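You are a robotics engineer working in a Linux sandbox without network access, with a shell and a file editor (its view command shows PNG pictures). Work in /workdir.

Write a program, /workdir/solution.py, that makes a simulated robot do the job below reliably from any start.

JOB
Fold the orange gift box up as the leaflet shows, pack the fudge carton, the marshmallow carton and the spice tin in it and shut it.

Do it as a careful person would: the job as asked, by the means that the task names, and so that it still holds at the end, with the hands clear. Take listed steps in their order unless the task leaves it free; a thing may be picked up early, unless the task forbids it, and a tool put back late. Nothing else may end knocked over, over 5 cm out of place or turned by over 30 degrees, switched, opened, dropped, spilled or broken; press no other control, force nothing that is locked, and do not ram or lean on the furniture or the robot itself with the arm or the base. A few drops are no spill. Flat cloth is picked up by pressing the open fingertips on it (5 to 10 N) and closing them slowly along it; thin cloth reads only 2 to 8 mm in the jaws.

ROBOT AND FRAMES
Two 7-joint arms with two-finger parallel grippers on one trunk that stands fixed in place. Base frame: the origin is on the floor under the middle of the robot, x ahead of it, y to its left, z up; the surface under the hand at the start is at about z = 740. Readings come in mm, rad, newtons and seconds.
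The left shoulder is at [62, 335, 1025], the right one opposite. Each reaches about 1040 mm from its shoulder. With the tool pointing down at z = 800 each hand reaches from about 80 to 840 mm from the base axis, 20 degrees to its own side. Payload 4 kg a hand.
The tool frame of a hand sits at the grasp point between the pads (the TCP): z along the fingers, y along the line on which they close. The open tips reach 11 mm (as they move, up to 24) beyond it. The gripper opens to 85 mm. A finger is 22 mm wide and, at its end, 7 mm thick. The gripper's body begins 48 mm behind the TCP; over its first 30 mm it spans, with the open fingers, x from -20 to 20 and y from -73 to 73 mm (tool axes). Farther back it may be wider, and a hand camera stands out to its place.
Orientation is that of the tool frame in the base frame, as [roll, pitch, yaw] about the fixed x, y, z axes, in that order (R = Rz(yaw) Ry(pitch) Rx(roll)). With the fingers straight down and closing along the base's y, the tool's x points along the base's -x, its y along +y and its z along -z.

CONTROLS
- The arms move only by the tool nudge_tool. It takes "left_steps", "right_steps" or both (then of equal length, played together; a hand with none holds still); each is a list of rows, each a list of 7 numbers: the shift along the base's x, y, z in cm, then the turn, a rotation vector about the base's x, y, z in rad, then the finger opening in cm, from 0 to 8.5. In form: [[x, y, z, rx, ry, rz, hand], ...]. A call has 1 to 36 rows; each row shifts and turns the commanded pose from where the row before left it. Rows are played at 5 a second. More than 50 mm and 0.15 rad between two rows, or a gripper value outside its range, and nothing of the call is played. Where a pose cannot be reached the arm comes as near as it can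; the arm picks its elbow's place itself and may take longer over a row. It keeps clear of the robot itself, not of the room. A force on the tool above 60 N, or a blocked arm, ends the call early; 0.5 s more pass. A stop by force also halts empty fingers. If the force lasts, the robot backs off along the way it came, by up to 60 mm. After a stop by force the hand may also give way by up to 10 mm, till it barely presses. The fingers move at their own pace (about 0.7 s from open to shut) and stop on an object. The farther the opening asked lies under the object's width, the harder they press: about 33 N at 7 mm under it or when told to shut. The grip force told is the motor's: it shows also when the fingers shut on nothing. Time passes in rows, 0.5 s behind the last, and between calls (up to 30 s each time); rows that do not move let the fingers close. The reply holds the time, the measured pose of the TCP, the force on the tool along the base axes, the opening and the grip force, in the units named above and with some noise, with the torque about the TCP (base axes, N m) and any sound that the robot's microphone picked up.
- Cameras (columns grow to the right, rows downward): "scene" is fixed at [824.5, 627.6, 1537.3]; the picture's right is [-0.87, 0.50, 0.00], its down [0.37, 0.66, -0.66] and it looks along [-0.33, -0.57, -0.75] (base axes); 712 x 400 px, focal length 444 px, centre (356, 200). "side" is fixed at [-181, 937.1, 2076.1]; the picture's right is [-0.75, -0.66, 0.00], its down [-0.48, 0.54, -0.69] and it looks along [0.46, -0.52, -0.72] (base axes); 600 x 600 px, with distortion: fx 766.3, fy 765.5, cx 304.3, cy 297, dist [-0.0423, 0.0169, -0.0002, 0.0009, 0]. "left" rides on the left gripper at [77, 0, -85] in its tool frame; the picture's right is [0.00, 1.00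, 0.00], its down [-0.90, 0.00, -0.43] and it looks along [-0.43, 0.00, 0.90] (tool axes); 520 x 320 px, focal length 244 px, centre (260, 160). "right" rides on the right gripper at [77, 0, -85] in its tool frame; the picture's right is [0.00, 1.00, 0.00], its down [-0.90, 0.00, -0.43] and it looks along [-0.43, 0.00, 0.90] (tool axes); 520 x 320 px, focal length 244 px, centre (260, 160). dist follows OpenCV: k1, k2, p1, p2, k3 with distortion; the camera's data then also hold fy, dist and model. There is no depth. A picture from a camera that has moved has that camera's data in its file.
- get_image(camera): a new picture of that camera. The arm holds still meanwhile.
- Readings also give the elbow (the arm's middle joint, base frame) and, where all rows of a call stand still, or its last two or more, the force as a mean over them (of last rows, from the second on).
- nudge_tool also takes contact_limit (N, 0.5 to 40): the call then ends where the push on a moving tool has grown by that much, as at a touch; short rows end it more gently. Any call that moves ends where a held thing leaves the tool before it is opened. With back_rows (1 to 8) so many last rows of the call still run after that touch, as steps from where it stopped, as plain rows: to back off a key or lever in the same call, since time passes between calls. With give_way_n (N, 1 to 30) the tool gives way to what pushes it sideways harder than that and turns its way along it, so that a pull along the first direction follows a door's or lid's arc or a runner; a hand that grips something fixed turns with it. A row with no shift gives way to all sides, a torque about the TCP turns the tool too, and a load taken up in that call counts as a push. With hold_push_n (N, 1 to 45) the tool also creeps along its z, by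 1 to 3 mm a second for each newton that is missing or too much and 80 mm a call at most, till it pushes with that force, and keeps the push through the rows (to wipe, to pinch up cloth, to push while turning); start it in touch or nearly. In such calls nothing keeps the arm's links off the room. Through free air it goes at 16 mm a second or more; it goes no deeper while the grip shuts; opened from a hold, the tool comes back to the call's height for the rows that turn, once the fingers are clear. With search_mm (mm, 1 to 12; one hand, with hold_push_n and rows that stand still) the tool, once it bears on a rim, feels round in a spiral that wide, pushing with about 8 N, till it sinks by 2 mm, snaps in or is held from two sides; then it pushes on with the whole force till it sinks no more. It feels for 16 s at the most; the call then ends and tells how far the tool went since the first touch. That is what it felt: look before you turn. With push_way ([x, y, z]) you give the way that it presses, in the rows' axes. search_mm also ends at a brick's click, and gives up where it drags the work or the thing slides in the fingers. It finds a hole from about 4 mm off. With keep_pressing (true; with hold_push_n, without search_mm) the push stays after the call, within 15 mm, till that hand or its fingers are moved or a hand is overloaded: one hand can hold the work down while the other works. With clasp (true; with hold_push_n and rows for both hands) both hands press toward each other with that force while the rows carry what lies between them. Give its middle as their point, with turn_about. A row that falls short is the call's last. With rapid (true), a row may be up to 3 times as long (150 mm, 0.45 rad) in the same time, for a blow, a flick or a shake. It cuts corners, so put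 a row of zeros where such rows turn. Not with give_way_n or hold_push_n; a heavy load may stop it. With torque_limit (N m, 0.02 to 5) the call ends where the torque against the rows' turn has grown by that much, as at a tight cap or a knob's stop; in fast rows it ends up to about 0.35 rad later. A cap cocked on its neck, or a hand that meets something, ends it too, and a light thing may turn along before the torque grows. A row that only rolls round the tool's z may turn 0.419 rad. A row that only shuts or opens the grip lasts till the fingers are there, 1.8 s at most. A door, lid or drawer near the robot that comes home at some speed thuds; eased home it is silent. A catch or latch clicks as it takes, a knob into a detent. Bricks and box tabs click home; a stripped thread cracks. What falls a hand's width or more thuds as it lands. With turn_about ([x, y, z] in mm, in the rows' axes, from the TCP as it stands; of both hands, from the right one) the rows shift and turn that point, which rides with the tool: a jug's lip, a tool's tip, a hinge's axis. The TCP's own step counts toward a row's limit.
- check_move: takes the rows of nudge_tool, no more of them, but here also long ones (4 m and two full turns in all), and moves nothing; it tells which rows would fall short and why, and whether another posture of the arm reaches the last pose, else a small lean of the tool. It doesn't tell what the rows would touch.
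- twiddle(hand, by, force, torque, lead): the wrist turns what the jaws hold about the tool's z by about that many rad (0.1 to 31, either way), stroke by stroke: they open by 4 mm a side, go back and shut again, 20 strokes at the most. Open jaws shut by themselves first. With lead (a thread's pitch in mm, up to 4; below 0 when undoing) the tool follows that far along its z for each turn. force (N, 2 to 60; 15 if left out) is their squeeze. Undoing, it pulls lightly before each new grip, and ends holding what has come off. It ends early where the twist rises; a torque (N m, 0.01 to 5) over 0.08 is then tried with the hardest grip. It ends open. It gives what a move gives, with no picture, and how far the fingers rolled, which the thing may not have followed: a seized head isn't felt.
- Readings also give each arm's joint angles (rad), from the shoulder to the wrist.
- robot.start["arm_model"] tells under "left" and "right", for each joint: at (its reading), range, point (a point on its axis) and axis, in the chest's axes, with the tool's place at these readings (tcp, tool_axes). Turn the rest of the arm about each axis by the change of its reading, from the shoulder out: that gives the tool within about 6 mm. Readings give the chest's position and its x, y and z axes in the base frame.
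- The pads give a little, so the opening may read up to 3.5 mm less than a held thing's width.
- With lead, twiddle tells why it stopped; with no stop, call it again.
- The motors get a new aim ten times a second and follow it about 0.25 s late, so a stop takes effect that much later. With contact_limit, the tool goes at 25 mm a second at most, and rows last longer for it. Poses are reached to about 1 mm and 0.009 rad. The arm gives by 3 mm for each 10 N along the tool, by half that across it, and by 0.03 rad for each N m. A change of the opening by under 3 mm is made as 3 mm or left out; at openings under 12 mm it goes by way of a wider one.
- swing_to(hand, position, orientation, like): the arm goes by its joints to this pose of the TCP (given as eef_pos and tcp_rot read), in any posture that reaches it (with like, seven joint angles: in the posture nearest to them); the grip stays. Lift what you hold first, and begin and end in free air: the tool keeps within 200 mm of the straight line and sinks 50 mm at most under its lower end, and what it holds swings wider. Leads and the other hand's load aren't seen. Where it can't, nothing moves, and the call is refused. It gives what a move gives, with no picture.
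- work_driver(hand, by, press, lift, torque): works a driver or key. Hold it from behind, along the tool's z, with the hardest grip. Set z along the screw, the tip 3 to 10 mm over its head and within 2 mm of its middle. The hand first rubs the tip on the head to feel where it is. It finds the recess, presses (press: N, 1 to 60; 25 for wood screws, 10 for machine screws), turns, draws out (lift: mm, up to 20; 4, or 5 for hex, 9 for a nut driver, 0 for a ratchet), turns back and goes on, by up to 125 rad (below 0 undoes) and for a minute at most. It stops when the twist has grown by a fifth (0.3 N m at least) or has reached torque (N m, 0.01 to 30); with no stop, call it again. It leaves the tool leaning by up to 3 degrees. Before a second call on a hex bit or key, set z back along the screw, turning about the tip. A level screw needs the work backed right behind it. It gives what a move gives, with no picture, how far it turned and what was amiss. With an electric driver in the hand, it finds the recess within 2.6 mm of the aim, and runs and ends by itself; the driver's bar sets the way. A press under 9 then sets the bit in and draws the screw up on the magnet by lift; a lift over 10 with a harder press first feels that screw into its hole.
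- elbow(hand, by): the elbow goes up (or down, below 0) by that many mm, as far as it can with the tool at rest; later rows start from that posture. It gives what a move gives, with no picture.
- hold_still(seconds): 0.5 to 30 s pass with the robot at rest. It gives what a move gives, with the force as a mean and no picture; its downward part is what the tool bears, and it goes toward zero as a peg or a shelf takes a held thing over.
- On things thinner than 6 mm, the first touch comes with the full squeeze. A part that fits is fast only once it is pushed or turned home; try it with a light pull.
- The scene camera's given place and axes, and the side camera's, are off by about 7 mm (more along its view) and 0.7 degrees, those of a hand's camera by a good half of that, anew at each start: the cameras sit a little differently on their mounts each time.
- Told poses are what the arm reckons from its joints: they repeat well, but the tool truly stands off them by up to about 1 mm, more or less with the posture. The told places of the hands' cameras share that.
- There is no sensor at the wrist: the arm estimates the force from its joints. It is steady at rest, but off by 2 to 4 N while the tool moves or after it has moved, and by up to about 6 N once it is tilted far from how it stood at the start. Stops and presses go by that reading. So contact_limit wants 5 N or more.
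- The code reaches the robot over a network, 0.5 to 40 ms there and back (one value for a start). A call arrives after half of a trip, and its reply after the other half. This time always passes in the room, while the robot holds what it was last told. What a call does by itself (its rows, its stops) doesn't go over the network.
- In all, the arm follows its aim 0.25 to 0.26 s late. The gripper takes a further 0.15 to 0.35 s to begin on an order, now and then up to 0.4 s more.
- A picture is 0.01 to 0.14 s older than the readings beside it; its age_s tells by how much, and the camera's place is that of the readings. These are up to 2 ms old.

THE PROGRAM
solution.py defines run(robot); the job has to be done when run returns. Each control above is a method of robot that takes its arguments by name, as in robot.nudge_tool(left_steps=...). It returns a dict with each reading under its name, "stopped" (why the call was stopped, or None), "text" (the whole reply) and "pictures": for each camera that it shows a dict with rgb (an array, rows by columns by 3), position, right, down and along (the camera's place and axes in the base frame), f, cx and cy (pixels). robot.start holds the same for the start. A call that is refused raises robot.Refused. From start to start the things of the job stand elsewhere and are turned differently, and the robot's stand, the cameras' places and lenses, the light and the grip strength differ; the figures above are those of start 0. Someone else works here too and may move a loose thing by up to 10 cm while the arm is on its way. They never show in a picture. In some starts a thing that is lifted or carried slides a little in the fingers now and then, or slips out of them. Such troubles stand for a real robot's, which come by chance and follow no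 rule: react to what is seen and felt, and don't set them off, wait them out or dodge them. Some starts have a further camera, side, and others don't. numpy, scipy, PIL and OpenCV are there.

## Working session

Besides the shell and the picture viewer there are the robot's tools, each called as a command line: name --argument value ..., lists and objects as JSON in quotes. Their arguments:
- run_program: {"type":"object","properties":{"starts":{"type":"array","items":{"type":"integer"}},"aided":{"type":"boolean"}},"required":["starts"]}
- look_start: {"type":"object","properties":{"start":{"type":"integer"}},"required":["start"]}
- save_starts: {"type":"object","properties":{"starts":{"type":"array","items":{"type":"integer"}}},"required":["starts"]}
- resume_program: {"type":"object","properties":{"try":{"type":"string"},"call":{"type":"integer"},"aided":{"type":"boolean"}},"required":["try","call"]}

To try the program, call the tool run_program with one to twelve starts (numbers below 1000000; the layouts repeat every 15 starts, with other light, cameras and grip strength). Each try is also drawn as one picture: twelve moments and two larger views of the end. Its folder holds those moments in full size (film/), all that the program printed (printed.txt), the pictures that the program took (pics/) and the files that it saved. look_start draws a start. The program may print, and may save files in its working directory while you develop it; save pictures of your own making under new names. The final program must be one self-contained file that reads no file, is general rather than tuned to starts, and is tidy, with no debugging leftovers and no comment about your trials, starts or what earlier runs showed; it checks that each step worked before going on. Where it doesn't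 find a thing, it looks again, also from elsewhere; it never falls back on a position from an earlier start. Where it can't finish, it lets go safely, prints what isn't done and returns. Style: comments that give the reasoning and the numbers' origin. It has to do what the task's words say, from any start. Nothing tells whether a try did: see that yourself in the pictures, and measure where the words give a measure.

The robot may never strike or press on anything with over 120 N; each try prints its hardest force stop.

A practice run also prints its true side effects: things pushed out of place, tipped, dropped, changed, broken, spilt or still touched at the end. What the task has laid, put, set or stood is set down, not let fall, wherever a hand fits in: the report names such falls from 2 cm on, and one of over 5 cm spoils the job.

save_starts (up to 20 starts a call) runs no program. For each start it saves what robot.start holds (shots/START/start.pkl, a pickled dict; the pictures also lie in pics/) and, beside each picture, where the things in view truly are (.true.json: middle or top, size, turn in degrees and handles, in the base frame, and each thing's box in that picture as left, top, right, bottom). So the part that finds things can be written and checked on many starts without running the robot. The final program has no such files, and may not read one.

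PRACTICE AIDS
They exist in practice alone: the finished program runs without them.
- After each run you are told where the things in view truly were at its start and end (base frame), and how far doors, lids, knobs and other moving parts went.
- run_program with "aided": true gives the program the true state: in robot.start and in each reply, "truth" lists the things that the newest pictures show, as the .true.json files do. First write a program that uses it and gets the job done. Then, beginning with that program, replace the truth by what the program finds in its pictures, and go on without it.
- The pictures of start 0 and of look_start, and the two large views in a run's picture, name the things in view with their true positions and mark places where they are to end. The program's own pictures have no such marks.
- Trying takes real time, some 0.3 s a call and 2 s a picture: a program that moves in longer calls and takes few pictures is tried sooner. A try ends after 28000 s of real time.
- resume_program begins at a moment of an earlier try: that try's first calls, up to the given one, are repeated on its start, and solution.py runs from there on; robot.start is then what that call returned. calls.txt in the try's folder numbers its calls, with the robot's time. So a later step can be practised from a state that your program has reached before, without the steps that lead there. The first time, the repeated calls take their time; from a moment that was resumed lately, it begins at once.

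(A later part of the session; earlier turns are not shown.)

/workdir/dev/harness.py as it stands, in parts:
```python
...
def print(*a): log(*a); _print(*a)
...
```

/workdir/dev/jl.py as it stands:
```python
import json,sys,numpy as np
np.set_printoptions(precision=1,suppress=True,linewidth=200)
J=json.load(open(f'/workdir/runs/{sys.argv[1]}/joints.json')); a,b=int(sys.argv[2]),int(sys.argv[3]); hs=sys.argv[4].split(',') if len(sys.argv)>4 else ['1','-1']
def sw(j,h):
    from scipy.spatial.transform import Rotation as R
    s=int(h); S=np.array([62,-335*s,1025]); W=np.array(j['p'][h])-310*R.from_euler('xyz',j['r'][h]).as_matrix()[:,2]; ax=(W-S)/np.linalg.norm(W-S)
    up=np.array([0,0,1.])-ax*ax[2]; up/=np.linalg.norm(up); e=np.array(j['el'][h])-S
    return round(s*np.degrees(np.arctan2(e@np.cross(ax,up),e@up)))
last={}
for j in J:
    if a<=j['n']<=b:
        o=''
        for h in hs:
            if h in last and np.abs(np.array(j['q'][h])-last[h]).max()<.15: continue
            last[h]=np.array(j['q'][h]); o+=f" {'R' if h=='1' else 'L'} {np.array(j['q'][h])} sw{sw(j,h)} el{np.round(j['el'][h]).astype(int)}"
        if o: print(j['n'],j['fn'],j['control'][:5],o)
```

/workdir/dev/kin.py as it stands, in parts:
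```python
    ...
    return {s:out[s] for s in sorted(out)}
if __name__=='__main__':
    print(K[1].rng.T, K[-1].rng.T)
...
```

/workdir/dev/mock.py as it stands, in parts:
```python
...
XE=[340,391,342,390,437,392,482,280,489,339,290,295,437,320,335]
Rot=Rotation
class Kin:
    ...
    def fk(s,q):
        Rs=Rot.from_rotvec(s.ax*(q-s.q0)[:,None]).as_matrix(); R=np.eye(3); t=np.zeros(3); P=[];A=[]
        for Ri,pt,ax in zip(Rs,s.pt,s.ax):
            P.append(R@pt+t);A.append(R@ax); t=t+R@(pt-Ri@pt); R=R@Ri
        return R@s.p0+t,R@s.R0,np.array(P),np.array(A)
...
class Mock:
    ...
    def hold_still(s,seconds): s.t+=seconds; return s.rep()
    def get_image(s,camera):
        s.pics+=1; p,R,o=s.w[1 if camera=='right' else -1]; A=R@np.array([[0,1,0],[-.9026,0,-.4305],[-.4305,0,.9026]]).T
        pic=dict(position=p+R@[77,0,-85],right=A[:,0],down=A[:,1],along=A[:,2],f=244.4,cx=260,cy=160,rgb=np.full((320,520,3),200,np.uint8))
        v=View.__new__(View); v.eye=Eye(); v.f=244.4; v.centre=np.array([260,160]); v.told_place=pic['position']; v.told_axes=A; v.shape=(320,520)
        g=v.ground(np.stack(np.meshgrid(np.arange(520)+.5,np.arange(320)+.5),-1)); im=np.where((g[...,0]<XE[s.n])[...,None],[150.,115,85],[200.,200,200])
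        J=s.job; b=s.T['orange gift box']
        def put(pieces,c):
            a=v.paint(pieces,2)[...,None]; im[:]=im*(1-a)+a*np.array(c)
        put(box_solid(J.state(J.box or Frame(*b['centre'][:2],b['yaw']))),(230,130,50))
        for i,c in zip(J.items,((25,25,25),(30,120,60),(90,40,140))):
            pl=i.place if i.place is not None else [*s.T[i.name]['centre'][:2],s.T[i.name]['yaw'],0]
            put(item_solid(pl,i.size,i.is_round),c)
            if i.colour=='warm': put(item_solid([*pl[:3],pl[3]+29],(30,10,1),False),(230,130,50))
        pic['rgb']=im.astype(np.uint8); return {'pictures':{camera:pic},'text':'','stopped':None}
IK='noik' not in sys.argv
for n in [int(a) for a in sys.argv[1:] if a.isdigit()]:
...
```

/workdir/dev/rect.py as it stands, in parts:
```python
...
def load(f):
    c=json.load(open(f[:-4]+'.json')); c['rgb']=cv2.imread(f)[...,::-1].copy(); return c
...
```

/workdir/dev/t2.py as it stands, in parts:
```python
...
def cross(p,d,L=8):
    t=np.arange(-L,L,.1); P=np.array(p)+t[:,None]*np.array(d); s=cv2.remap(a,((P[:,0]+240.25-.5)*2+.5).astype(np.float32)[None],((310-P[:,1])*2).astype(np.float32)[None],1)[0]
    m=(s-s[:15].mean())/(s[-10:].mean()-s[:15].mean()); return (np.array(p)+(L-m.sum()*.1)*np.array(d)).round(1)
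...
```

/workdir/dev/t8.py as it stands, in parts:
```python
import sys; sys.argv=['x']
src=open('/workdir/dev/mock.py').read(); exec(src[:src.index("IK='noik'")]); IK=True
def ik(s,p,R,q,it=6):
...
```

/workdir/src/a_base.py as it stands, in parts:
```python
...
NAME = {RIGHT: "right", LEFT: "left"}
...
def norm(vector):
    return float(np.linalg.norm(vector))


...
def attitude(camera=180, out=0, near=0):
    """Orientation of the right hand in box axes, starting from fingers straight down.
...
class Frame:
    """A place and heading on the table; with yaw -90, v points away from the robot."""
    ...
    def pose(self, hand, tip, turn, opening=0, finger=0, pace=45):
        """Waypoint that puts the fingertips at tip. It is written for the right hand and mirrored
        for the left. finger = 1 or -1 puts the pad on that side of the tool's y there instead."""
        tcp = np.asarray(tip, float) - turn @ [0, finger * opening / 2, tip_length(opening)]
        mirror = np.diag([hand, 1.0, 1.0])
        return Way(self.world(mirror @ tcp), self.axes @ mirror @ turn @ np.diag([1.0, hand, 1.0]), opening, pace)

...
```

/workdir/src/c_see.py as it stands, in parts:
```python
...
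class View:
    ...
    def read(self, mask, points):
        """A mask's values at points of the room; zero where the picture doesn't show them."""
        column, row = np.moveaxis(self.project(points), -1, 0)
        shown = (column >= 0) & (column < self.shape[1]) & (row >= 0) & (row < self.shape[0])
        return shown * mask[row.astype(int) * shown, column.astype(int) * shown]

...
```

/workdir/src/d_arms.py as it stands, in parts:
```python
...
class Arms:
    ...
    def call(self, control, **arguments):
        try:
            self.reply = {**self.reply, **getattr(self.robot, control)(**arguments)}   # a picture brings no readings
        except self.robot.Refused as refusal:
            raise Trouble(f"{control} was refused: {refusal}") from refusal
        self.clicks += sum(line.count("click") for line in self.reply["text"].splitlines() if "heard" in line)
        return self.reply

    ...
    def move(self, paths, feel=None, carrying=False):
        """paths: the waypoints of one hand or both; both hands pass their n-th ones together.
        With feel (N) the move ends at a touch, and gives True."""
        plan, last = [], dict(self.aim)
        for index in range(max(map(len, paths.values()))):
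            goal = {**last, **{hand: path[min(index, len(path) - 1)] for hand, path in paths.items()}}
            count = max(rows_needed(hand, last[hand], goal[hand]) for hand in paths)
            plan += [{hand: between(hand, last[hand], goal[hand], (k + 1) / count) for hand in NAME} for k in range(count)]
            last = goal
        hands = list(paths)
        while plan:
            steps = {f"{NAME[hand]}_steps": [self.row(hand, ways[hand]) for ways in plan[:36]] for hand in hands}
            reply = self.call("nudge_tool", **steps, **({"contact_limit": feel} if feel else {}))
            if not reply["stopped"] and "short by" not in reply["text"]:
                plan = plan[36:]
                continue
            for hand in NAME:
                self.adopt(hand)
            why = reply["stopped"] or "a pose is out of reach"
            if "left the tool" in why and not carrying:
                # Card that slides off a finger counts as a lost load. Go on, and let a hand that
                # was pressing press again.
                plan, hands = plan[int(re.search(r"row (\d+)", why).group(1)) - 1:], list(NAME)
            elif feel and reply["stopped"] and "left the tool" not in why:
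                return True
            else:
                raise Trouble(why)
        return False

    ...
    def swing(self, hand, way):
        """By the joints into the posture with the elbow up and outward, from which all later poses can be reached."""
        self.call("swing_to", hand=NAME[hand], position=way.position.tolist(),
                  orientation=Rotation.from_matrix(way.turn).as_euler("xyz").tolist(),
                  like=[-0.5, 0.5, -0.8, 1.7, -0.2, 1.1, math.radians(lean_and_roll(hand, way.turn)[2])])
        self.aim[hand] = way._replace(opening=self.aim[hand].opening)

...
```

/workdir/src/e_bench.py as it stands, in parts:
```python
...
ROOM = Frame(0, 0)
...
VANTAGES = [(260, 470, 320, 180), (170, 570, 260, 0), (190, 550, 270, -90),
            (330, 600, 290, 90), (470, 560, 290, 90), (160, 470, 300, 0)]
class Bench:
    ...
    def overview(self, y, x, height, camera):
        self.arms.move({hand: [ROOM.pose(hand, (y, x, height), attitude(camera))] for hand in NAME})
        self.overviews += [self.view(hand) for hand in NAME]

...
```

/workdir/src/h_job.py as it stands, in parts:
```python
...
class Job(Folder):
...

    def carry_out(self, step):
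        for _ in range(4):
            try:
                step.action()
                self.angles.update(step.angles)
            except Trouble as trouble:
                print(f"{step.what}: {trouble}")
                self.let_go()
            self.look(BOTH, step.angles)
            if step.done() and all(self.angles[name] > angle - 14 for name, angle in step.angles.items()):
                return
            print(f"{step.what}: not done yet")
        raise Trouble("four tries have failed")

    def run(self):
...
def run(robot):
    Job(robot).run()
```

View /workdir/pics/all.png

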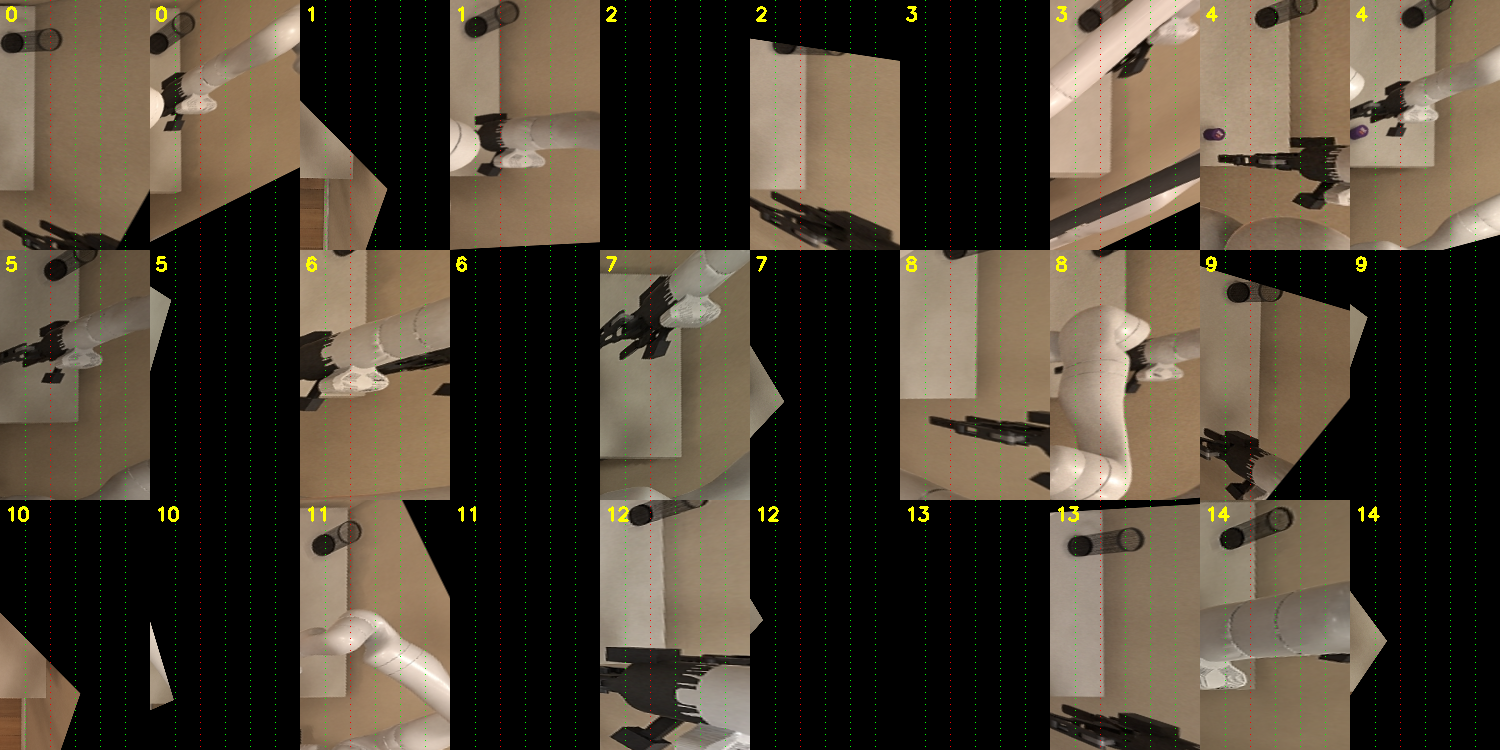

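```bash
cd /workdir; cat > dev/ctl.py <<'EOF'
exec(open('/workdir/dev/kin.py').read().split("if __name__")[0]); import json
def data(runs,every=1):
    D=[]
    for r in runs:
        J=json.load(open(f'/workdir/runs/{r}/joints.json'))
        for a,b in zip(J,J[1:]):
            for h in NAME:
                rows=b['args'].get(NAME[h]+'_steps')
                if b['control']!='nudge_tool' or not rows or 'contact_limit' in b['args']: continue
                q0,q1=np.array(a['q'][str(h)]),np.array(b['q'][str(h)])
                if max(norm(a['f'][str(h)]),norm(b['f'][str(h)]))>8 or abs(q1-q0).max()<.15: continue
                D.append((h,q0,np.array(rows),q1,r,b['n'],b['fn']))
    return D[::every]
def step(k,q,p,R,W=np.ones(7),null=None,L=1000.,lam=1e-3):
    for i in range(4):
        pp,RR,P,A=k.fk(q); e=np.r_[(p-pp)/L,Rot.from_matrix(R@RR.T).as_rotvec()]
        J=np.vstack([np.cross(A,pp-P).T/L,A.T]); Wi=1/W.copy()
        for _ in range(3):
            Ji=(J*Wi).T@np.linalg.inv((J*Wi)@J.T+lam**2*np.eye(6)); d=Ji@e
            if null is not None and i==0: g=null(q,P,A); d=d+g-Ji@(J@g)
            bad=((q+d>k.rng[:,1])|(q+d<k.rng[:,0]))&(Wi>1e-6)&(i>0)
            if not bad.any(): break
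            Wi[bad]=1e-9
        q=np.clip(q+d/max(1,abs(d).max()/.4),*k.rng.T)
    return q
def replay(h,q,rows,**kw):
    k=K[h]; p,R,*_=k.fk(q)
    for r in rows:
        p=p+r[:3]*10; R=Rot.from_rotvec(r[3:6]).as_matrix()@R; q=step(k,q,p,R,**kw)
    return q
if __name__=='__main__':
    D=data(['041_start3']); E=[]
    for h,q0,rows,q1,r,n,fn in D:
        q=replay(h,q0,rows); e=K[h].fk(q)[2][3]-K[h].fk(q1)[2][3]; E.append(norm(e))
        if norm(e)>35: print(n,fn,h,len(rows),'from',q0.round(1),'real',q1.round(1),'model',q.round(1),round(norm(e)))
    print(len(E),np.percentile(E,[50,75,90,100]))
EOF
python dev/ctl.py | tail -32
```

```text
63 front_wall 1 12 from [ 0.9  0.7  0.   2.1  1.7  0.4 -0.9] real [-0.8  0.7 -1.3  1.7  0.2  1.   1.2] model [-0.8  0.6 -1.1  1.7 -0.1  1.   1.4] 53
151 shift -1 14 from [-0.9  0.8 -1.4  1.7  0.2  1.   2.2] real [ 0.9  0.5 -0.1  2.   0.7  0.5  0.1] model [ 0.7  0.5 -0.4  2.   0.9  0.6 -0.1] 43
159 settle -1 6 from [ 1.1  0.3 -0.1  2.   0.5  0.7 -0. ] real [-0.7  0.3 -0.7  1.9 -0.5  1.   1.8] model [-0.2  0.2 -0.1  1.9 -0.7  1.1  2. ] 62
167 outer_wall -1 19 from [-0.9  0.4 -1.1  1.9 -0.3  1.   2.7] real [-0.9  1.6 -1.3  2.   0.6  0.6  2.6] model [-0.9  1.4 -1.2  2.   0.3  0.5  2.9] 55
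185 shift -1 14 from [-1.   0.8 -1.6  1.9  0.3  0.9  2.1] real [ 0.9  0.5 -0.3  2.1  0.8  0.6 -0.2] model [ 0.7  0.5 -0.5  2.1  0.9  0.7 -0.4] 39
222 inner_wall -1 13 from [-0.8  0.8 -1.3  1.6  0.2  1.1  2.2] real [-0.9  1.7 -1.4  1.8  0.7  0.7  2.8] model [-0.9  1.6 -1.3  1.8  0.5  0.6  2.9] 38
163 [ 2.07  3.33  5.58 62.11]
```

```bash
cd /workdir; cat > dev/t13.py <<'EOF'
exec(open('/workdir/dev/ctl.py').read().split("if __name__=='__main__':\n    D")[0])
D=data(['041_start3','041_start7','041_start12']); D=[d for d in D if max(abs(d[1][6]),abs(d[3][6]))>2.3 or max(d[1][3],d[3][3])>2.2 or min(d[1][1],d[3][1])<.35][::2]; print(len(D))
def ev(**kw):
    E=[norm(K[h].fk(replay(h,q0,rows,**kw))[2][3]-K[h].fk(q1)[2][3]) for h,q0,rows,q1,*_ in D]; return np.percentile(E,[50,75,90,100]).round(1),round(np.mean(E),1)
print(ev())
hi=K[1].rng[:,1]; lo=K[1].rng[:,0]
for m in (.3,.5,.8):
    for k in (.15,.5):
        print(m,k,ev(null=lambda q,P,A:-k*((q-hi+m).clip(0)+(q-lo-m).clip(None,0))))
EOF
python dev/t13.py
```

```text
83
(array([  2.1,   5. ,  35. , 219.2]), np.float64(10.7))
0.3 0.15 (array([  2.1,   4.5,  28.9, 220.4]), np.float64(9.5))
0.3 0.5 (array([  2.2,   5. ,  18.1, 223.4]), np.float64(8.5))
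0.5 0.15 (array([  3.8,   7.8,  21.1, 220.3]), np.float64(9.9))
0.5 0.5 (array([  5.1,  16.8,  28.3, 222.6]), np.float64(12.7))
0.8 0.15 (array([ 11. ,  19. ,  28.6, 214.1]), np.float64(15.3))
0.8 0.5 (array([ 26.9,  43.7,  52.6, 203.4]), np.float64(29.3))
```

```bash
cd /workdir; f() { grep -v "force on the tool changed" runs/041_start$1/log.txt | sed 's/ err\[[^]]*\]//; s/; the commanded pose.*//' ; }; f 12 | sed -n '/STEP 2/,/STEP 10/p' | grep -B1 -E "STEP|TEXT|force" | grep -v '^--' | cut -c1-200; f 12 | sed -n '/STEP 10/,$p' | cut -c1-150
```

```text
STEP 2 lift the back wall #59 t=123.20 real=229
  #73 look q1.00 at [458.9   0.2 -90.1] fr74/74
  #81 lift_back:1092 TEXT ['stopped in row 5 (left hand): the held thing left the tool
  #85 look q0.90 at [454.2   1.8 -89.2] fr75 ba38 Rw3/11
STEP 3 raise the back wall #85 t=166.50 real=303
  #112 look q0.97 at [471.3  -2.  -91. ] fr74 ba76 li5/7 Rw11/11
STEP 4 fold in the right ears #112 t=214.40 real=386
  #127 look q0.97 at [473.2  -1.5 -89.4] fr67 ba72 li5/7 Rfe92/90 Rbe83/84 Rw13/18
STEP 5 fold in the left ears #127 t=250.00 real=445
  #142 look q0.98 at [479.8  -2.4 -95.6] fr68 ba75 li6/7 Rfe93/90 Rbe84/84 Rw15/18 Lfe98/93 Lbe79/80
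STEP 6 raise the left outer wall #142 t=278.60 real=497
  #165 look q0.98 at [458.8  -1.5 -90.1] fr70 ba72 li7/7 Rfe94/90 Rbe84/84 Rw16/18 Lfe100/93 Lbe81/80 Lo52/49
STEP 7 raise the right outer wall #165 t=316.50 real=553
  #177 look q0.96 at [459.3  -1.6 -90. ] fr70 ba72 li6 Rfe94/90 Rbe82/84 Rw15/18 Ro51 Lfe99/93 Lbe80/80 Lo52
STEP 8 lock the right inner wall #177 t=336.60 real=587
  #191 look q0.97 at [518.8   0.5 -90.2] fr72/70 ba70/71 li7/7 Rfe91 Rbe83 Rw17/18 Ro50 Lfe96/93 Lbe82/80 Lo52/48
  #195 inner_wall:1201 TEXT ['stopped in row 13 (right hand): the held thing left the tool
  #200 look q0.99 at [524.8   8.8 -90.2] fr85/83 ba82/83 li6/4 Rfe91/90 Rbe83/90 Rw18/14 Ro90/90 Rt90/69 Ri88/111 Lfe97/93 Lbe82 Lo40
  #203 inner_wall:1217 TEXT ['heard: click, click']
  #203 force {1: 2, -1: 40}
  #209 look q0.98 at [525.   10.6 -89.8] fr89 ba86 Rfe91 Rbe84 Rw13/14 Ro90/90 Rt91/95 Ri87 Lfe96/92 Lbe84/81 Lo41/38
STEP 9 lock the left inner wall #209 t=406.80 real=708
  #221 look q0.99 at [536.    3.  -89.8] fr88/88 ba87/87 Rfe92 Rbe86 Rw13/14 Ro89 Rt90 Ri87/86 Lfe96/90 Lbe84/90 Lo90/89 Lt90/79 Li88/90
  #223 inner_wall:1216 TEXT ['heard: click, click']
  #224 force {1: 34, -1: 1}
  #230 look q0.98 at [538.7  -0.1 -89.6] fr87 ba92 Rfe93/90 Rbe87 Rw13/14 Ro92/90 Rt90/93 Ri87/87 Lfe96 Lbe84 Lo91/90 Lt88/95 Li87/86
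STEP 10 pack the fudge carton #230 t=441.60 real=776
STEP 10 pack the fudge carton #230 t=441.60 real=776
  #232 fudge [0.79, 0.62, 0.4] [698.6 350.3 -14.1] 42 [ 1.6 -0.7 -0.1]
  #232 marsh [0.86, 0.67] [580.7 350.1 -10.5] 42 [ 1.7  0.1 -0.5]
  #244 fudge [0.4, 0.4, 0.35] no
pack the fudge carton: the fudge carton is not seen where it was put
  #251 look q0.98 at [540.  -15.7 -94.3] fr87 ba92 Rfe93/90 Rbe87/90 Rw13/14 Ro92/90 Rt90/93 Ri87/87 Lfe96 Lbe86 Lo91/90 Lt88/94 Li87
STEP 11 pack the marshmallow carton #251 t=481.60 real=835
  #253 fudge [0.4, 0.38, 0.37] no
  #253 marsh [0.78, 0.62] [579.5 349.9 -10.5] 42 [ 0.5 -0.1 -0.5]
  #265 fudge [0.4, 0.39, 0.33] no
  #265 marsh [0.85, 0.63] [539.8 -13.1  -5.1] 42 [-1.2 -0.1 -0.1]
  #268 look q0.97 at [538.4 -26.9 -99.8] fr88 ba91 Rfe92 Rbe88/90 Rw14/14 Ro92/90 Rt90/93 Ri87/87 Lfe96/90 Lbe88 Lo92/90 Lt88/94 Li87
STEP 12 pack the spice tin #268 t=515.20 real=891
  #270 fudge [0.4, 0.4, 0.37] no
  #270 spice [0.78] [ 595.6 -390.2    0. ] 49 [  0.6   1.8 -50. ]
pack the spice tin: the spice tin met something on its way into the box
  #285 look q0.98 at [545.3 -11.5 -94.7] fr89 ba93 Rfe90 Rbe90 Rw18/19 Ro92/90 Rt90/93 Ri87 Lfe96/90 Lbe88/90 Lo90/90 Lt88/94 Li87/85
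pack the spice tin: not done yet
  #287 fudge [0.39, 0.35, 0.32] no
  #297 spice [0.73, 0.7, 0.66] [525.5 -73.    0. ] 49 [-0.5 -1.   0. ]
pack the spice tin: there is no way to grip the spice tin
  #302 look q0.98 at [543.6 -10.9 -95. ] fr92 ba90 li6/5 Rfe91 Rbe90/90 Rw16/19 Ro93/90 Rt90/93 Ri87 Lfe96/90 Lbe88 Lo93/90 Lt88/94 Li87/85
STEP 13 fold the tuck flap #302 t=561.70 real=959
  #305 look q0.95 at [543.5  -9.3 -95.1] fr91/89 ba89 li5/5 Rfe91/90 Rbe90 Rw18 Ro88/90 Rt90/93 Ri87/87 Lfe96/90 Lbe88 Lo91/90 Lt88/94 Li87/85
  #313 look q0.99 at [520.5  -1.7 -90.3] fr93 ba89 li6/4 Rfe91 Rbe90/90 Rw19/19 Ro91/90 Rt90/92 Ri87/87 Lfe96 Lbe88 Lo89/90 Lt88/94 Li87/86
  #316 look q0.99 at [521.9  -2.4 -90.1] fr93/91 ba88/90 li6/4 Rfe91/90 Rbe90/90 Rw19/19 Ro91/90 Rt90/92 Ri87/87 Lfe96 Lbe88 Lo86 Lt88 Li87
  #330 look q0.99 at [523.2  -3.1 -90.9] fr92 ba90 tu58/59 Rfe91 Rbe90/90 Rw19/19 Ro93/90 Rt90/94 Ri87/86 Lfe97 Lbe88 Lo91/90 Lt88/94 Li87/86
STEP 14 fold the lid's left flap #330 t=613.40 real=1049
  #333 look q0.99 at [523.   -4.1 -90.7] fr93/91 ba90/90 tu61/59 Rfe91/90 Rbe91/90 Rw19/19 Ro96/90 Rt90/94 Ri87/86 Lfe97 Lbe88 Lo89 Lt87 Li87
  #343 look q0.98 at [524.1  -4.4 -91.4] fr92 ba91 tu59/59 Rfe91 Rbe91/90 Rw19/19 Ro92/90 Rt90/92 Ri87/87 Lfe98 Lbe89 Lw84/86 Lo92/90 Lt87/94 Li87/86
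STEP 15 fold the lid's right flap #343 t=636.80 real=1090
  #346 look q1.00 at [524.8  -3.4 -91.5] fr90/91 ba90/89 tu59/59 Rfe91 Rbe91 Rw18/19 Ro88 Rt90 Ri87 Lfe97/90 Lbe89/90 Lw85/86 Lo91/90 Lt88/94 Li87/86
  #357 look q1.00 at [541.4  -4.2 -91. ] fr88 ba95 li3/6 tu59/59 Rfe92/90 Rbe91 Rw93/92 Ro93/90 Rt90/92 Ri87/88 Lfe98/90 Lbe90 Lw84/85 Lo92/90 Lt87/92
STEP 16 shut the lid #357 t=664.20 real=1141
  #360 look q0.98 at [541.8  -2.8 -90.9] fr89/89 ba93/90 li3/6 tu59/59 Rfe92 Rbe91 Rw92/92 Ro88 Rt89 Ri87 Lfe98/90 Lbe90/90 Lw84/85 Lo91/90 Lt87/92 Li
  #370 look q1.00 at [535.1  -5.8 -93.8] fr90 ba93 li92 tu89 Rfe92 Rbe91/90 Rw92/92 Ro91/90 Rt89/92 Ri87/88 Lfe98/90 Lbe90/90 Lw84/89 Lo89/90 Lt86/92 
STEP 17 END #370 t=690.90 real=1187
```

```bash
cd /workdir; for s in 3 7; do grep -v "force on the tool changed" runs/041_start$s/log.txt | sed 's/ err\[[^]]*\]//; s/; the commanded pose.*//; s/ fr[0-9].*//' | sed -n '/STEP 10/,/STEP 13/p' | cut -c1-150; done; python - <<'EOF'
import cv2,glob,numpy as np
F=sorted(glob.glob('/workdir/runs/041_start12/pics/*.png')); F=[f for f in F if 243<=int(f.split('/')[-1][:3])<=304]
print([f.split('/')[-1] for f in F])
EOF
```

```text
STEP 10 pack the fudge carton #237 t=466.20 real=811
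  #239 fudge [0.87, 0.42, 0.35] [520.5 378.4 -31.5] 42 [-0.5  0.4  0.5]
  #239 marsh [0.8] [600.6 411.4 -90. ] 42 [-0.4  0.4  1. ]
  #251 fudge [0.28, 0.23] no
pack the fudge carton: the fudge carton is not seen where it was put
  #258 look q0.97 at [526.4  -2.  -88.6]
STEP 11 pack the marshmallow carton #258 t=503.60 real=858
  #260 fudge [0.28, 0.26, 0.23] no
  #260 marsh [0.81] [600.5 412.2 -90.6] 42 [-0.5  1.2  0.4]
  #272 fudge [0.24, 0.2] no
  #272 marsh [0.86, 0.67] [526.6  -1.4   1.5] 42 [-0.4  1.6 -0.5]
  #275 look q0.95 at [527.5   3.8 -88.8]
STEP 12 pack the spice tin #275 t=533.80 real=904
  #277 fudge [0.34, 0.31, 0.3] no
  #277 spice [0.77, 0.42] [ 728.6 -399.1    0. ] 49 [-1.4 -1.1 24. ]
  #289 fudge [0.51, 0.5, 0.44] no
  #289 marsh [0.86, 0.69] [526.7  -2.3   1.5] 42 [-0.3 -0.3  0.5]
  #289 spice [0.83] [517.6 -48.6   0. ] 49 [ -0.4  -1.6 -23. ]
  #292 look q0.97 at [525.2   4.3 -88.6]
STEP 13 fold the tuck flap #292 t=565.80 real=959
STEP 10 pack the fudge carton #252 t=508.40 real=904
  #254 fudge [0.9, 0.72, 0.5] [490.1 350.3  51. ] 42 [0.1 1.3 0. ]
  #254 marsh [0.51, 0.36] no
  #266 fudge [0.41, 0.4, 0.33] no
pack the fudge carton: the fudge carton is not seen where it was put
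  #273 look q0.97 at [543.4  -4.2 -91.3]
STEP 11 pack the marshmallow carton #273 t=542.40 real=956
  #275 fudge [0.43, 0.41, 0.39] no
  #275 marsh [0.79, 0.64] [610.9 349.8 -29.1] 42 [-1.1  0.8 -0.1]
  #287 fudge [0.41, 0.41, 0.39] no
  #287 marsh [0.86, 0.65] [546.   -6.   -1.5] 42 [ 1.   1.  -0.5]
  #290 look q0.97 at [544.3  -9.7 -95.1]
STEP 12 pack the spice tin #290 t=579.80 real=1013
  #292 fudge [0.4, 0.4, 0.37] no
  #292 spice [0.8] [ 540.8 -447.7    0. ] 49 [ -0.2   0.3 -45. ]
  #304 fudge [0.47, 0.47, 0.46] no
  #304 marsh [0.89, 0.69] [548.6  -1.1   2.1] 42 [-0.4  0.9  0.1]
  #304 spice [0.87, 0.58] [529.8 -59.9   0. ] 49 [-0.2  1.1 86. ]
  #307 look q0.97 at [548.1  -3.4 -92. ]
STEP 13 fold the tuck flap #307 t=611.10 real=1060
['243_left.png', '246_left.png', '256_right.png', '264_right.png', '265_left.png', '268_left.png', '281_left.png', '287_right.png', '288_left.png', '290_left.png', '303_left.png']
```

```bash
cd /workdir; python - <<'EOF'
import cv2,glob,numpy as np
P='runs/041_start12/pics/'; L=[P+x+'.png' for x in ('256_right','265_left','268_left','287_right','288_left','303_left')]
G=sorted(glob.glob('runs/041_start3/pics/*.png')); print([g.split('/')[-1] for g in G if 250<int(g.split('/')[-1][:3])<305])
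im=[cv2.imread(f) for f in L]
cv2.imwrite('pics/all.png',np.vstack([np.hstack(im[:3]),np.hstack(im[3:])]))
EOF
python dev/jl.py 041_start12 230 290 | cut -c1-160; python - <<'EOF'
import json,numpy as np
for s in (12,7):
  J=json.load(open(f'/workdir/runs/041_start{s}/joints.json'))
  for j in J:
    if j['fn'] in('pack','set_down') and j['n']>230 : print(j['n'],j['fn'],j['line'],*[(np.round(j['p'][h]).astype(int).tolist(),np.round(j['f'][h]).astype(int).tolist(),round(j['o'][h])) for h in ('1','-1') if ('right_steps' if h=='1' else 'left_steps') in j['args']])
  break
EOF
```

```text
['252_left.png', '262_right.png', '270_right.png', '271_left.png', '273_left.png', '286_left.png', '293_right.png', '294_left.png', '296_left.png']
231 take nudge  R [-0.7  0.8 -1.3  1.5  0.3  1.1  2.2] sw53 el[ 288 -544 1307] L [-0.1  1.  -0.3  0.9  0.2  1.3  0.2] sw16 el[ 397  387 1271]
233 take nudge  L [-0.2  1.  -0.3  1.   0.3  1.2  0.1] sw15 el[ 413  390 1247]
237 pack nudge  L [-0.4  0.9 -1.   1.6  0.8  1.1  2.3] sw43 el[ 352  463 1298]
238 pack nudge  L [ 0.1  1.  -0.9  1.3  0.8  1.2  2.1] sw43 el[ 404  299 1265]
247 try_to nudge  L [ 0.1  0.8 -1.   1.1  0.7  1.5  2.2] sw44 el[ 367  297 1311]
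249 settle nudge  L [-0.7  0.9 -1.3  1.5  0.3  1.1  2.2] sw54 el[ 289  548 1302]
252 take nudge  L [-0.2  0.7 -0.3  1.5  0.2  1.   0.1] sw10 el[ 311  386 1357]
254 take nudge  L [-0.2  0.8 -0.3  1.6  0.2  0.9  0. ] sw11 el[ 343  392 1330]
258 pack nudge  L [-0.3  0.9 -1.   1.5  0.8  1.2  2.4] sw44 el[ 367  449 1286]
259 pack nudge  L [ 0.3  1.1 -0.9  1.1  0.8  1.3  2.1] sw47 el[ 412  242 1238]
266 settle nudge  L [-0.7  0.9 -1.3  1.5  0.3  1.1  2.1] sw55 el[ 297  542 1300]
269 take nudge  R [-0.3  0.7 -0.4  1.4  0.3  1.1  0.6] sw17 el[ 320 -430 1340]
271 take nudge  R [-0.3  0.8 -0.4  1.5  0.4  0.9  0.6] sw17 el[ 348 -434 1314]
275 pack nudge  R [-0.3  0.6 -0.6  1.8  0.4  0.8  0.9] sw20 el[ 287 -400 1372]
276 pack nudge  R [ 0.2  0.8 -0.5  1.5  0.4  1.   0.6] sw23 el[ 345 -284 1331]
280 try_to nudge  R [ 0.2  0.7 -0.6  1.4  0.4  1.2  0.6] sw22 el[ 321 -291 1353]
283 settle nudge  R [-0.7  0.7 -0.9  1.5 -0.1  1.1  1.3] sw34 el[ 258 -495 1357]
286 take nudge  R [-0.3  0.7 -0.4  1.4  0.3  1.1  0.7] sw17 el[ 322 -429 1339]
288 search nudge  R [-0.5  0.6 -0.7  1.5 -0.2  1.1  0.8] sw26 el[ 263 -457 1371]
289 overview nudge  R [-0.3  0.7 -0.7  1.   0.4  1.6  1.3] sw28 el[ 299 -417 1360] L [-0.4  0.7 -0.8  1.   0.4  1.6  1.3] sw31 el[ 301  426 1356]
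237 pack 857 ([538, 250, 854], [0, 0, -2], 42)
238 pack 858 ([540, 36, 853], [0, 2, -2], 42)
239 pack 859 ([539, 36, 790], [0, 0, 0], 42)
240 pack 861 ([540, 36, 791], [0, 0, -1], 42)
241 set_down 797 ([540, 35, 783], [0, 0, 0], 42)
242 set_down 800 ([540, 36, 783], [1, -1, -1], 47)
243 pack 865 ([540, 36, 898], [-1, 0, -1], 85)
258 pack 857 ([560, 235, 854], [0, 0, 0], 42)
259 pack 858 ([539, -35, 854], [0, 1, -1], 42)
260 pack 859 ([539, -35, 790], [0, 0, 0], 42)
261 pack 861 ([540, -15, 790], [0, 1, -1], 42)
262 set_down 797 ([541, -15, 790], [0, 1, 0], 42)
263 set_down 800 ([541, -15, 790], [0, 0, -1], 47)
264 pack 865 ([540, -15, 905], [1, 1, -1], 85)
275 pack 857 ([485, -272, 854], [0, -1, -2], 49)
276 pack 858 ([518, -81, 854], [-1, -1, -1], 49)
277 pack 859 ([518, -81, 832], [-1, 0, -1], 49)
```

View /workdir/pics/all.png

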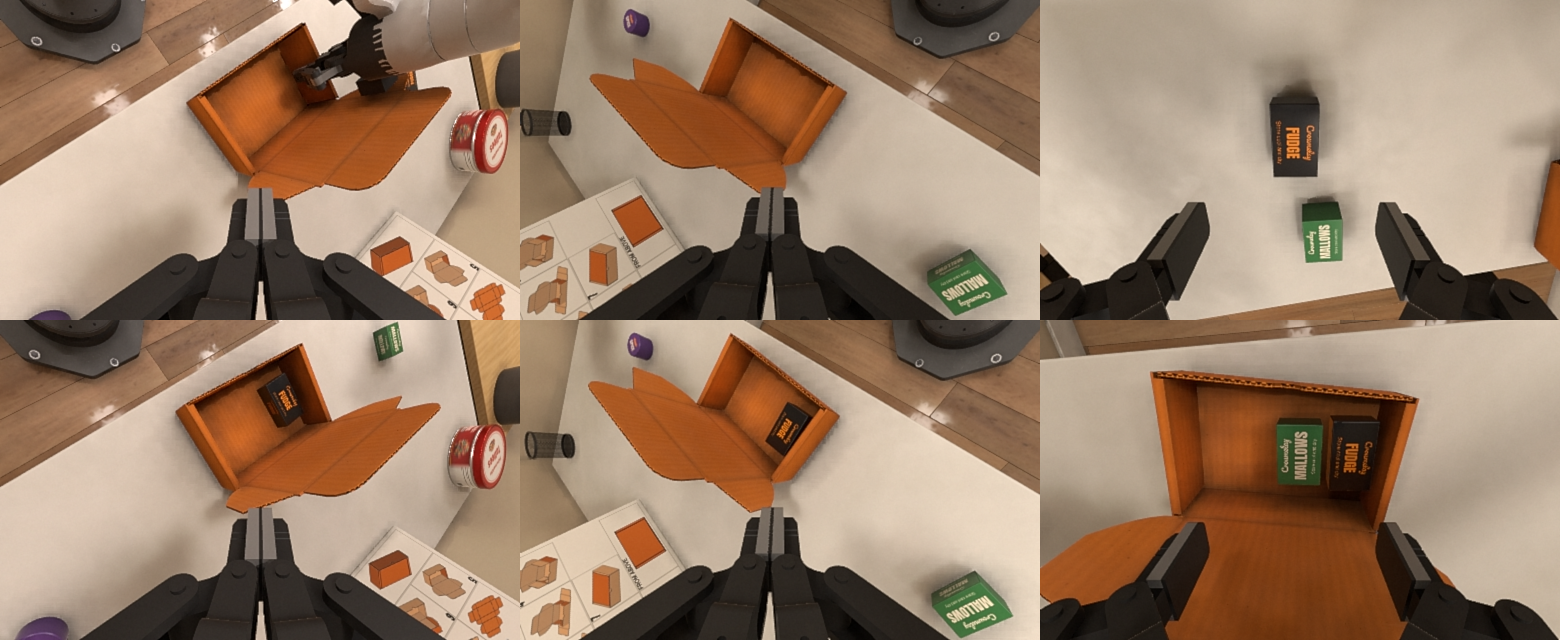

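```bash
cd /workdir; for s in 3 7; do echo == $s; grep -v "force on the tool changed" runs/041_start$s/log.txt | sed 's/ err\[[^]]*\]//; s/; the commanded pose.*//; s/ [RL][fb]e[0-9/]*//g' | sed -n '/STEP 2/,/STEP 10/p' | grep -B1 -E "STEP (3|4|9|10)|TEXT|force" | grep -v '^--' | cut -c1-180; done; grep -B1 -A0 swing runs/041_start7/calls.txt | grep swing | tr '\n' ';'; for s in 3 7; do tail -8 runs/041_start$s/log.txt | grep look | sed 's/ err\[[^]]*\]//; s/ [RL][fb]e[0-9/]*//g' | cut -c1-170; done
```

```text
== 3
  #81 look q1.00 at [409.1  -0.2 -90.1] fr75/75
  #89 lift_back:1092 TEXT ['stopped in row 5 (left hand): the held thing left the tool
  #93 look q0.94 at [406.2   2.6 -88.7] fr76 ba37 Rw4/11
STEP 3 raise the back wall #93 t=192.00 real=337
  #120 look q0.97 at [470.5   2.1 -90.2] fr76 ba74 li5/6 Rw11/11
STEP 4 fold in the right ears #120 t=244.10 real=428
  #198 look q0.96 at [520.5  -0.5 -89.9] fr74/72 ba71/72 li7/6 Rw19/19 Ro50 Lo49/48
  #203 inner_wall:1208 TEXT ['stopped in row 3 (left hand): the held thing left the tool
  #207 look q0.99 at [518.8  10.7 -89.7] fr85/83 ba79/83 li5/-1 Rw18/14 Ro90/90 Rt90/70 Ri88/110 Lo40
  #210 inner_wall:1217 TEXT ['heard: click, click']
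  #216 look q0.97 at [522.7   9.5 -88.4] fr88 ba84 Rw17/13 Ro92/90 Rt96/94 Ri87/86 Lo39
STEP 9 lock the left inner wall #216 t=430.30 real=739
  #228 look q0.99 at [526.2   3.5 -88.7] fr88/88 ba86/87 Rw15/14 Ro88 Rt96 Ri87/87 Lo90/89 Lt90/80 Li88/88
  #230 inner_wall:1216 TEXT ['heard: click, click']
  #231 force {1: 35, -1: 1}
  #237 look q0.98 at [525.9  -1.6 -88.5] fr90 ba87 Rw16/14 Ro91/90 Rt96/92 Ri87/87 Lo90/90 Lt93/95 Li87
STEP 10 pack the fudge carton #237 t=466.20 real=811
== 7
  #91 look q0.99 at [310.2   0.1 -90.1] fr75/76
  #99 lift_back:1092 TEXT ['stopped in row 5 (left hand): the held thing left the tool
  #104 look q0.96 at [306.8   1.6 -88.3] fr76 ba37 Rw5/11
STEP 3 raise the back wall #104 t=197.90 real=368
  #133 look q0.94 at [471.9   2.6 -90.8] fr76 ba75 li5/6 Rw10/10
STEP 4 fold in the right ears #133 t=257.60 real=473
  #222 look q0.84 at [524.1  12.8 -89.8] fr85/83 ba81/83 li5/3 Rw18/20 Ro90/90 Rt90/69 Ri88/111 Lo44
  #225 inner_wall:1217 TEXT ['heard: click, click']
  #225 force {1: 1, -1: 33}
  #231 look q0.96 at [528.2  14.  -88.9] fr88 ba86 Rw19/17 Ro90/90 Rt93/87 Ri87/92 Lo43
STEP 9 lock the left inner wall #231 t=473.70 real=832
  #243 look q0.96 at [542.1   4.4 -88. ] fr90/88 ba87/87 Rw17/17 Ro87 Rt92 Ri87/94 Lo87/90 Lt90/70 Li88/110
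  #245 inner_wall:1216 TEXT ['heard: click, click']
  #252 look q0.96 at [541.8   6.8 -88.1] fr89 ba90 Rw17/17 Ro90/90 Rt92/85 Ri87/94 Lo90/90 Lt92/95 Li87/86
STEP 10 pack the fudge carton #252 t=508.40 real=904
1 1.6 s swing_to;2 3.3 s swing_to;85 166.7 s swing_to;90 171.1 s swing_to;102 197.9 s swing_to;107 203.7 s swing_to;115 221.6 s swing_to;173 349.8 s swing_to;178 356.2 s swing_to;197 393.5 s swing_to;209 422.0 s swing_to;  #323 look q0.98 at [524.8   4.6 -89.1] fr90 ba90 tu68/68 Rw10/14 Ro89/90 Rt99/89 Ri89/90 Lw85/85 Lo91/90 Lt95/93 Li87/86
  #326 look q1.00 at [526.4   3.8 -89.1] fr89/90 ba90/89 tu67/68 Rw11/14 Ro89 Rt99 Ri88 Lw83/85 Lo90/90 Lt95/93 Li87/86
  #336 look q0.98 at [543.1   4.  -88.5] fr88 ba90 tu67/67 Rw82/81 Ro91/90 Rt99/89 Ri88/90 Lw81/82 Lo90/90 Lt95/92 Li87/87
  #339 look q0.99 at [542.6   3.5 -88.6] fr89/89 ba90/90 tu67/67 Rw82/81 Ro87 Rt98 Ri87 Lw80/82 Lo89/90 Lt95/92 Li87/87
  #349 look q0.98 at [530.7   0.1 -94.2] fr89 ba92 li94 tu89 Rw82/89 Ro90/90 Rt99/89 Ri88/91 Lw80/88 Lo90/90 Lt95/94 Li87/86
  #348 look q0.94 at [522.8  -1.1 -90.4] fr90 ba91 tu66/67 Rw18/20 Ro89/90 Rt93/82 Ri87/97 Lw87/87 Lo90/90 Lt93/93 Li87/86
  #351 look q1.00 at [523.9  -0.4 -90.5] fr90/90 ba90/89 tu67/67 Rw19/20 Ro87 Rt93 Ri87 Lw86/87 Lo90/90 Lt93/93 Li87/86
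  #361 look q1.00 at [538.9  -1.2 -89.8] fr87 ba92 tu64/64 Rw91/92 Ro90/90 Rt94/82 Ri87/97 Lw85/86 Lo90/90 Lt93/92 Li87/87
  #364 look q0.99 at [538.7  -1.2 -89.7] fr90/90 ba91/90 tu63/64 Rw91/92 Ro87 Rt94 Ri87 Lw85/86 Lo90/90 Lt93/92 Li87/87
  #374 look q0.99 at [530.5  -3.6 -93. ] fr90 ba92 li93 tu89 Rw91/92 Ro90/90 Rt94/82 Ri87/97 Lw85/89 Lo90/90 Lt93/93 Li87/87
```

```bash
cd /workdir; cp -r src /workdir/dev/src_041; cat > dev/fast.py <<'EOF'
# kinematics only: min-norm controller as fitted to the logs, no pictures
import sys; ARG=sys.argv[1:]
src=open('/workdir/dev/mock.py').read(); exec(src[:src.index("IK='noik'")])
c=open('/workdir/dev/ctl.py').read(); exec(c[c.index('def step'):c.index('def replay')])
WALL=[630,705,722,735,845,812,765,822,805,735,680,685,760,712,718]
class Fast(Mock):
    def rep(s):
        r=super().rep()
        for h in NAME:
            p,R,P,A=s.kin[h].fk(s.q[h]); r[NAME[h]+'_elbow']=P[3]
        return r
    def where(s):
        st=[f.name for f in traceback.extract_stack() if f.filename=='<string>']; st=[n for n in st if n not in ('<module>','run','carry_out','call','move','go','grip','carry','rep','where','nudge_tool','swing_to','note','swing','<dictcomp>','<listcomp>')]
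        return '/'.join(st[:2])
    def note(s,h,e=0):
        k=s.kin[h]; q=s.q[h]; p,R,P,A=k.fk(q); m=np.minimum(q-k.rng[:,0],k.rng[:,1]-q); d=s.bad.setdefault((s.where(),NAME[h][0]),dict(y=0,m=9,j=0,e=0,j2=9,j6=9,z=2000))
        d['y']=max(d['y'],-h*P[3][1],-h*P[5][1]); d['e']=max(d['e'],e); d['j2']=min(d['j2'],q[1]); d['j6']=min(d['j6'],q[5]); d['z']=min(d['z'],P[3][2])
        if m.min()<d['m']: d['m'],d['j']=m.min(),m.argmin()+1
    def swing_to(s,hand,position,orientation,like):
        h=1 if hand=='right' else -1; s.w[h][:2]=np.array(position),Rot.from_euler('xyz',orientation).as_matrix(); q=np.array(like); old=s.q[h]
        for i in range(25): q=step(s.kin[h],q,*s.w[h][:2],null=lambda q,P,A:.4*(like-q))
        s.q[h]=q; s.note(h); s.swings.append(f"{s.where()}:{hand[0]}{abs(q-old).max():.1f}"); s.t+=3; return s.rep()
    def nudge_tool(s,left_steps=None,right_steps=None,contact_limit=None):
        for h,rows in ((1,right_steps),(-1,left_steps)):
            k=s.kin[h]; lo,hi=k.rng.T
            for r in rows or []:
                assert norm(r[:3])<=5 and norm(r[3:6])<=.15 and 0<=r[6]<=8.5 and len(rows)<=36
                w=s.w[h]; w[0]=w[0]+np.array(r[:3])*10; w[1]=Rot.from_rotvec(r[3:6]).as_matrix()@w[1]; w[2]=r[6]*10
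                s.q[h]=step(k,s.q[h],w[0],w[1],null=lambda q,P,A:-.5*((q-hi+.35).clip(0)+(q-lo-.35).clip(None,0)))
                p,R,*_=k.fk(s.q[h]); s.note(h,norm(p-w[0])+300*norm(Rot.from_matrix(R@w[1].T).as_rotvec()))
            if rows and TRACE and TRACE in s.where(): print(s.where(),NAME[h][0],s.q[h].round(1),k.fk(s.q[h])[2][3].round())
        s.t+=len(left_steps or right_steps)*.2+.5; return s.rep()
    def get_image(s,camera): s.pics+=1; return {'pictures':{camera:None},'text':'','stopped':None}
class Bare:
    bare=None
    def read(s,m,p): return abs(p[1])<650
class Blind(Job):
    def view(s,hand): s.arms.call('get_image',camera=NAME[hand]); return Bare()
    def locate(s,views,folded=()): return True
    def sight(s,item,views,least=0):
        if item.place is None: t=s.arms.robot.T[item.name]; item.place=np.array([*t['centre'][:2],t['yaw'],0.])
        return True
    def survey(s):
        for h in NAME: s.arms.swing(h,ROOM.pose(h,VANTAGES[0][:3],attitude(VANTAGES[0][3])))
        for v in VANTAGES[:3]: s.overview(*v)
        b=s.arms.robot.T['orange gift box']; s.box=Frame(*b['centre'][:2],b['yaw']); s.edge=Frame(XE[s.arms.robot.n],0)
    def locked(s,*a): return True
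TRACE=next((a[2:] for a in ARG if a.startswith('t=')),None)
def one(n):
    r=Fast(n); r.swings=[]; Blind(r).run(); return n,r.t,r.calls,r.swings,r.bad
if __name__=='__main__':
    from multiprocessing import Pool
    N=[int(a) for a in ARG if a.isdigit()] or range(15); A={}
    for n,t,c,sw,bad in (Pool(2).map(one,N) if len(N)>1 else map(one,N)):
        print(n,'t',round(t),'calls',c,len(sw),'swings',[x for x in sw[2:] if float(x[-3:])>1.3] if 'v' not in ARG else sw)
        for k,d in bad.items():
            f=[]
            if d['y']>(560 if k[1]=='r' else 700): f.append(f"y{d['y']:.0f}")
            if d['e']>1: f.append(f"ERR{d['e']:.0f}")
            if d['m']<.12: f.append(f"j{d['j']}lim{d['m']:.2f}")
            if d['j2']<0: f.append('j2flip')
            if d['j6']<0: f.append('j6flip')
            if d['z']<930: f.append(f"z{d['z']:.0f}")
            if f: A.setdefault(k,[]).append(f"{n}:"+','.join(f))
    for k,v in A.items(): print(k,' '.join(v))
EOF
time python dev/fast.py 1 7 8 | cut -c1-220
```

```text
The box is folded, packed and shut.
The box is folded, packed and shut.
The box is folded, packed and shut.
1 t 497 calls 262 3 swings ['look/settle:r2.5']
7 t 531 calls 267 11 swings ['back_wall/to_distance:l1.9', 'inner_wall/to_distance:l2.4']
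8 t 466 calls 245 2 swings []
('look/settle', 'r') 1:y683,j6flip 7:y688 8:y658
('front_wall', 'r') 1:ERR2,j6flip 7:j4lim0.12,j2flip 8:j6flip
('lift_back', 'r') 1:y595 7:y604
('lift_back', 'l') 1:j6flip 7:j6flip
('back_wall', 'r') 1:y638,ERR12,j6flip 7:y638,ERR3,j6flip 8:y626,j6flip
('ears', 'r') 1:y621,j7lim0.00 7:y621,j7lim0.00 8:y615
('outer_wall', 'l') 1:y720,j7lim0.00 7:y743,j7lim0.00
('outer_wall', 'r') 1:y723 7:y744 8:y694
('inner_wall/to_distance', 'r') 1:y569 7:y569 8:y565
('inner_wall', 'r') 1:y690 7:y693 8:y670
('tuck/pinch_wall', 'r') 1:y561 7:y562 8:y560
('wing', 'r') 1:y681 7:y686 8:y655
('shut/poise', 'r') 1:y570 7:y571 8:y563
('back_wall/to_distance', 'l') 7:j2flip
('outer_wall/to_edge', 'l') 7:j2flip
('outer_wall/hold_floor', 'l') 7:j7lim0.00
('inner_wall/to_distance', 'l') 7:j1lim0.06,j2flip
('inner_wall', 'l') 7:j7lim0.06
real	0m16.808s
user	0m26.423s
sys	0m0.374s
```

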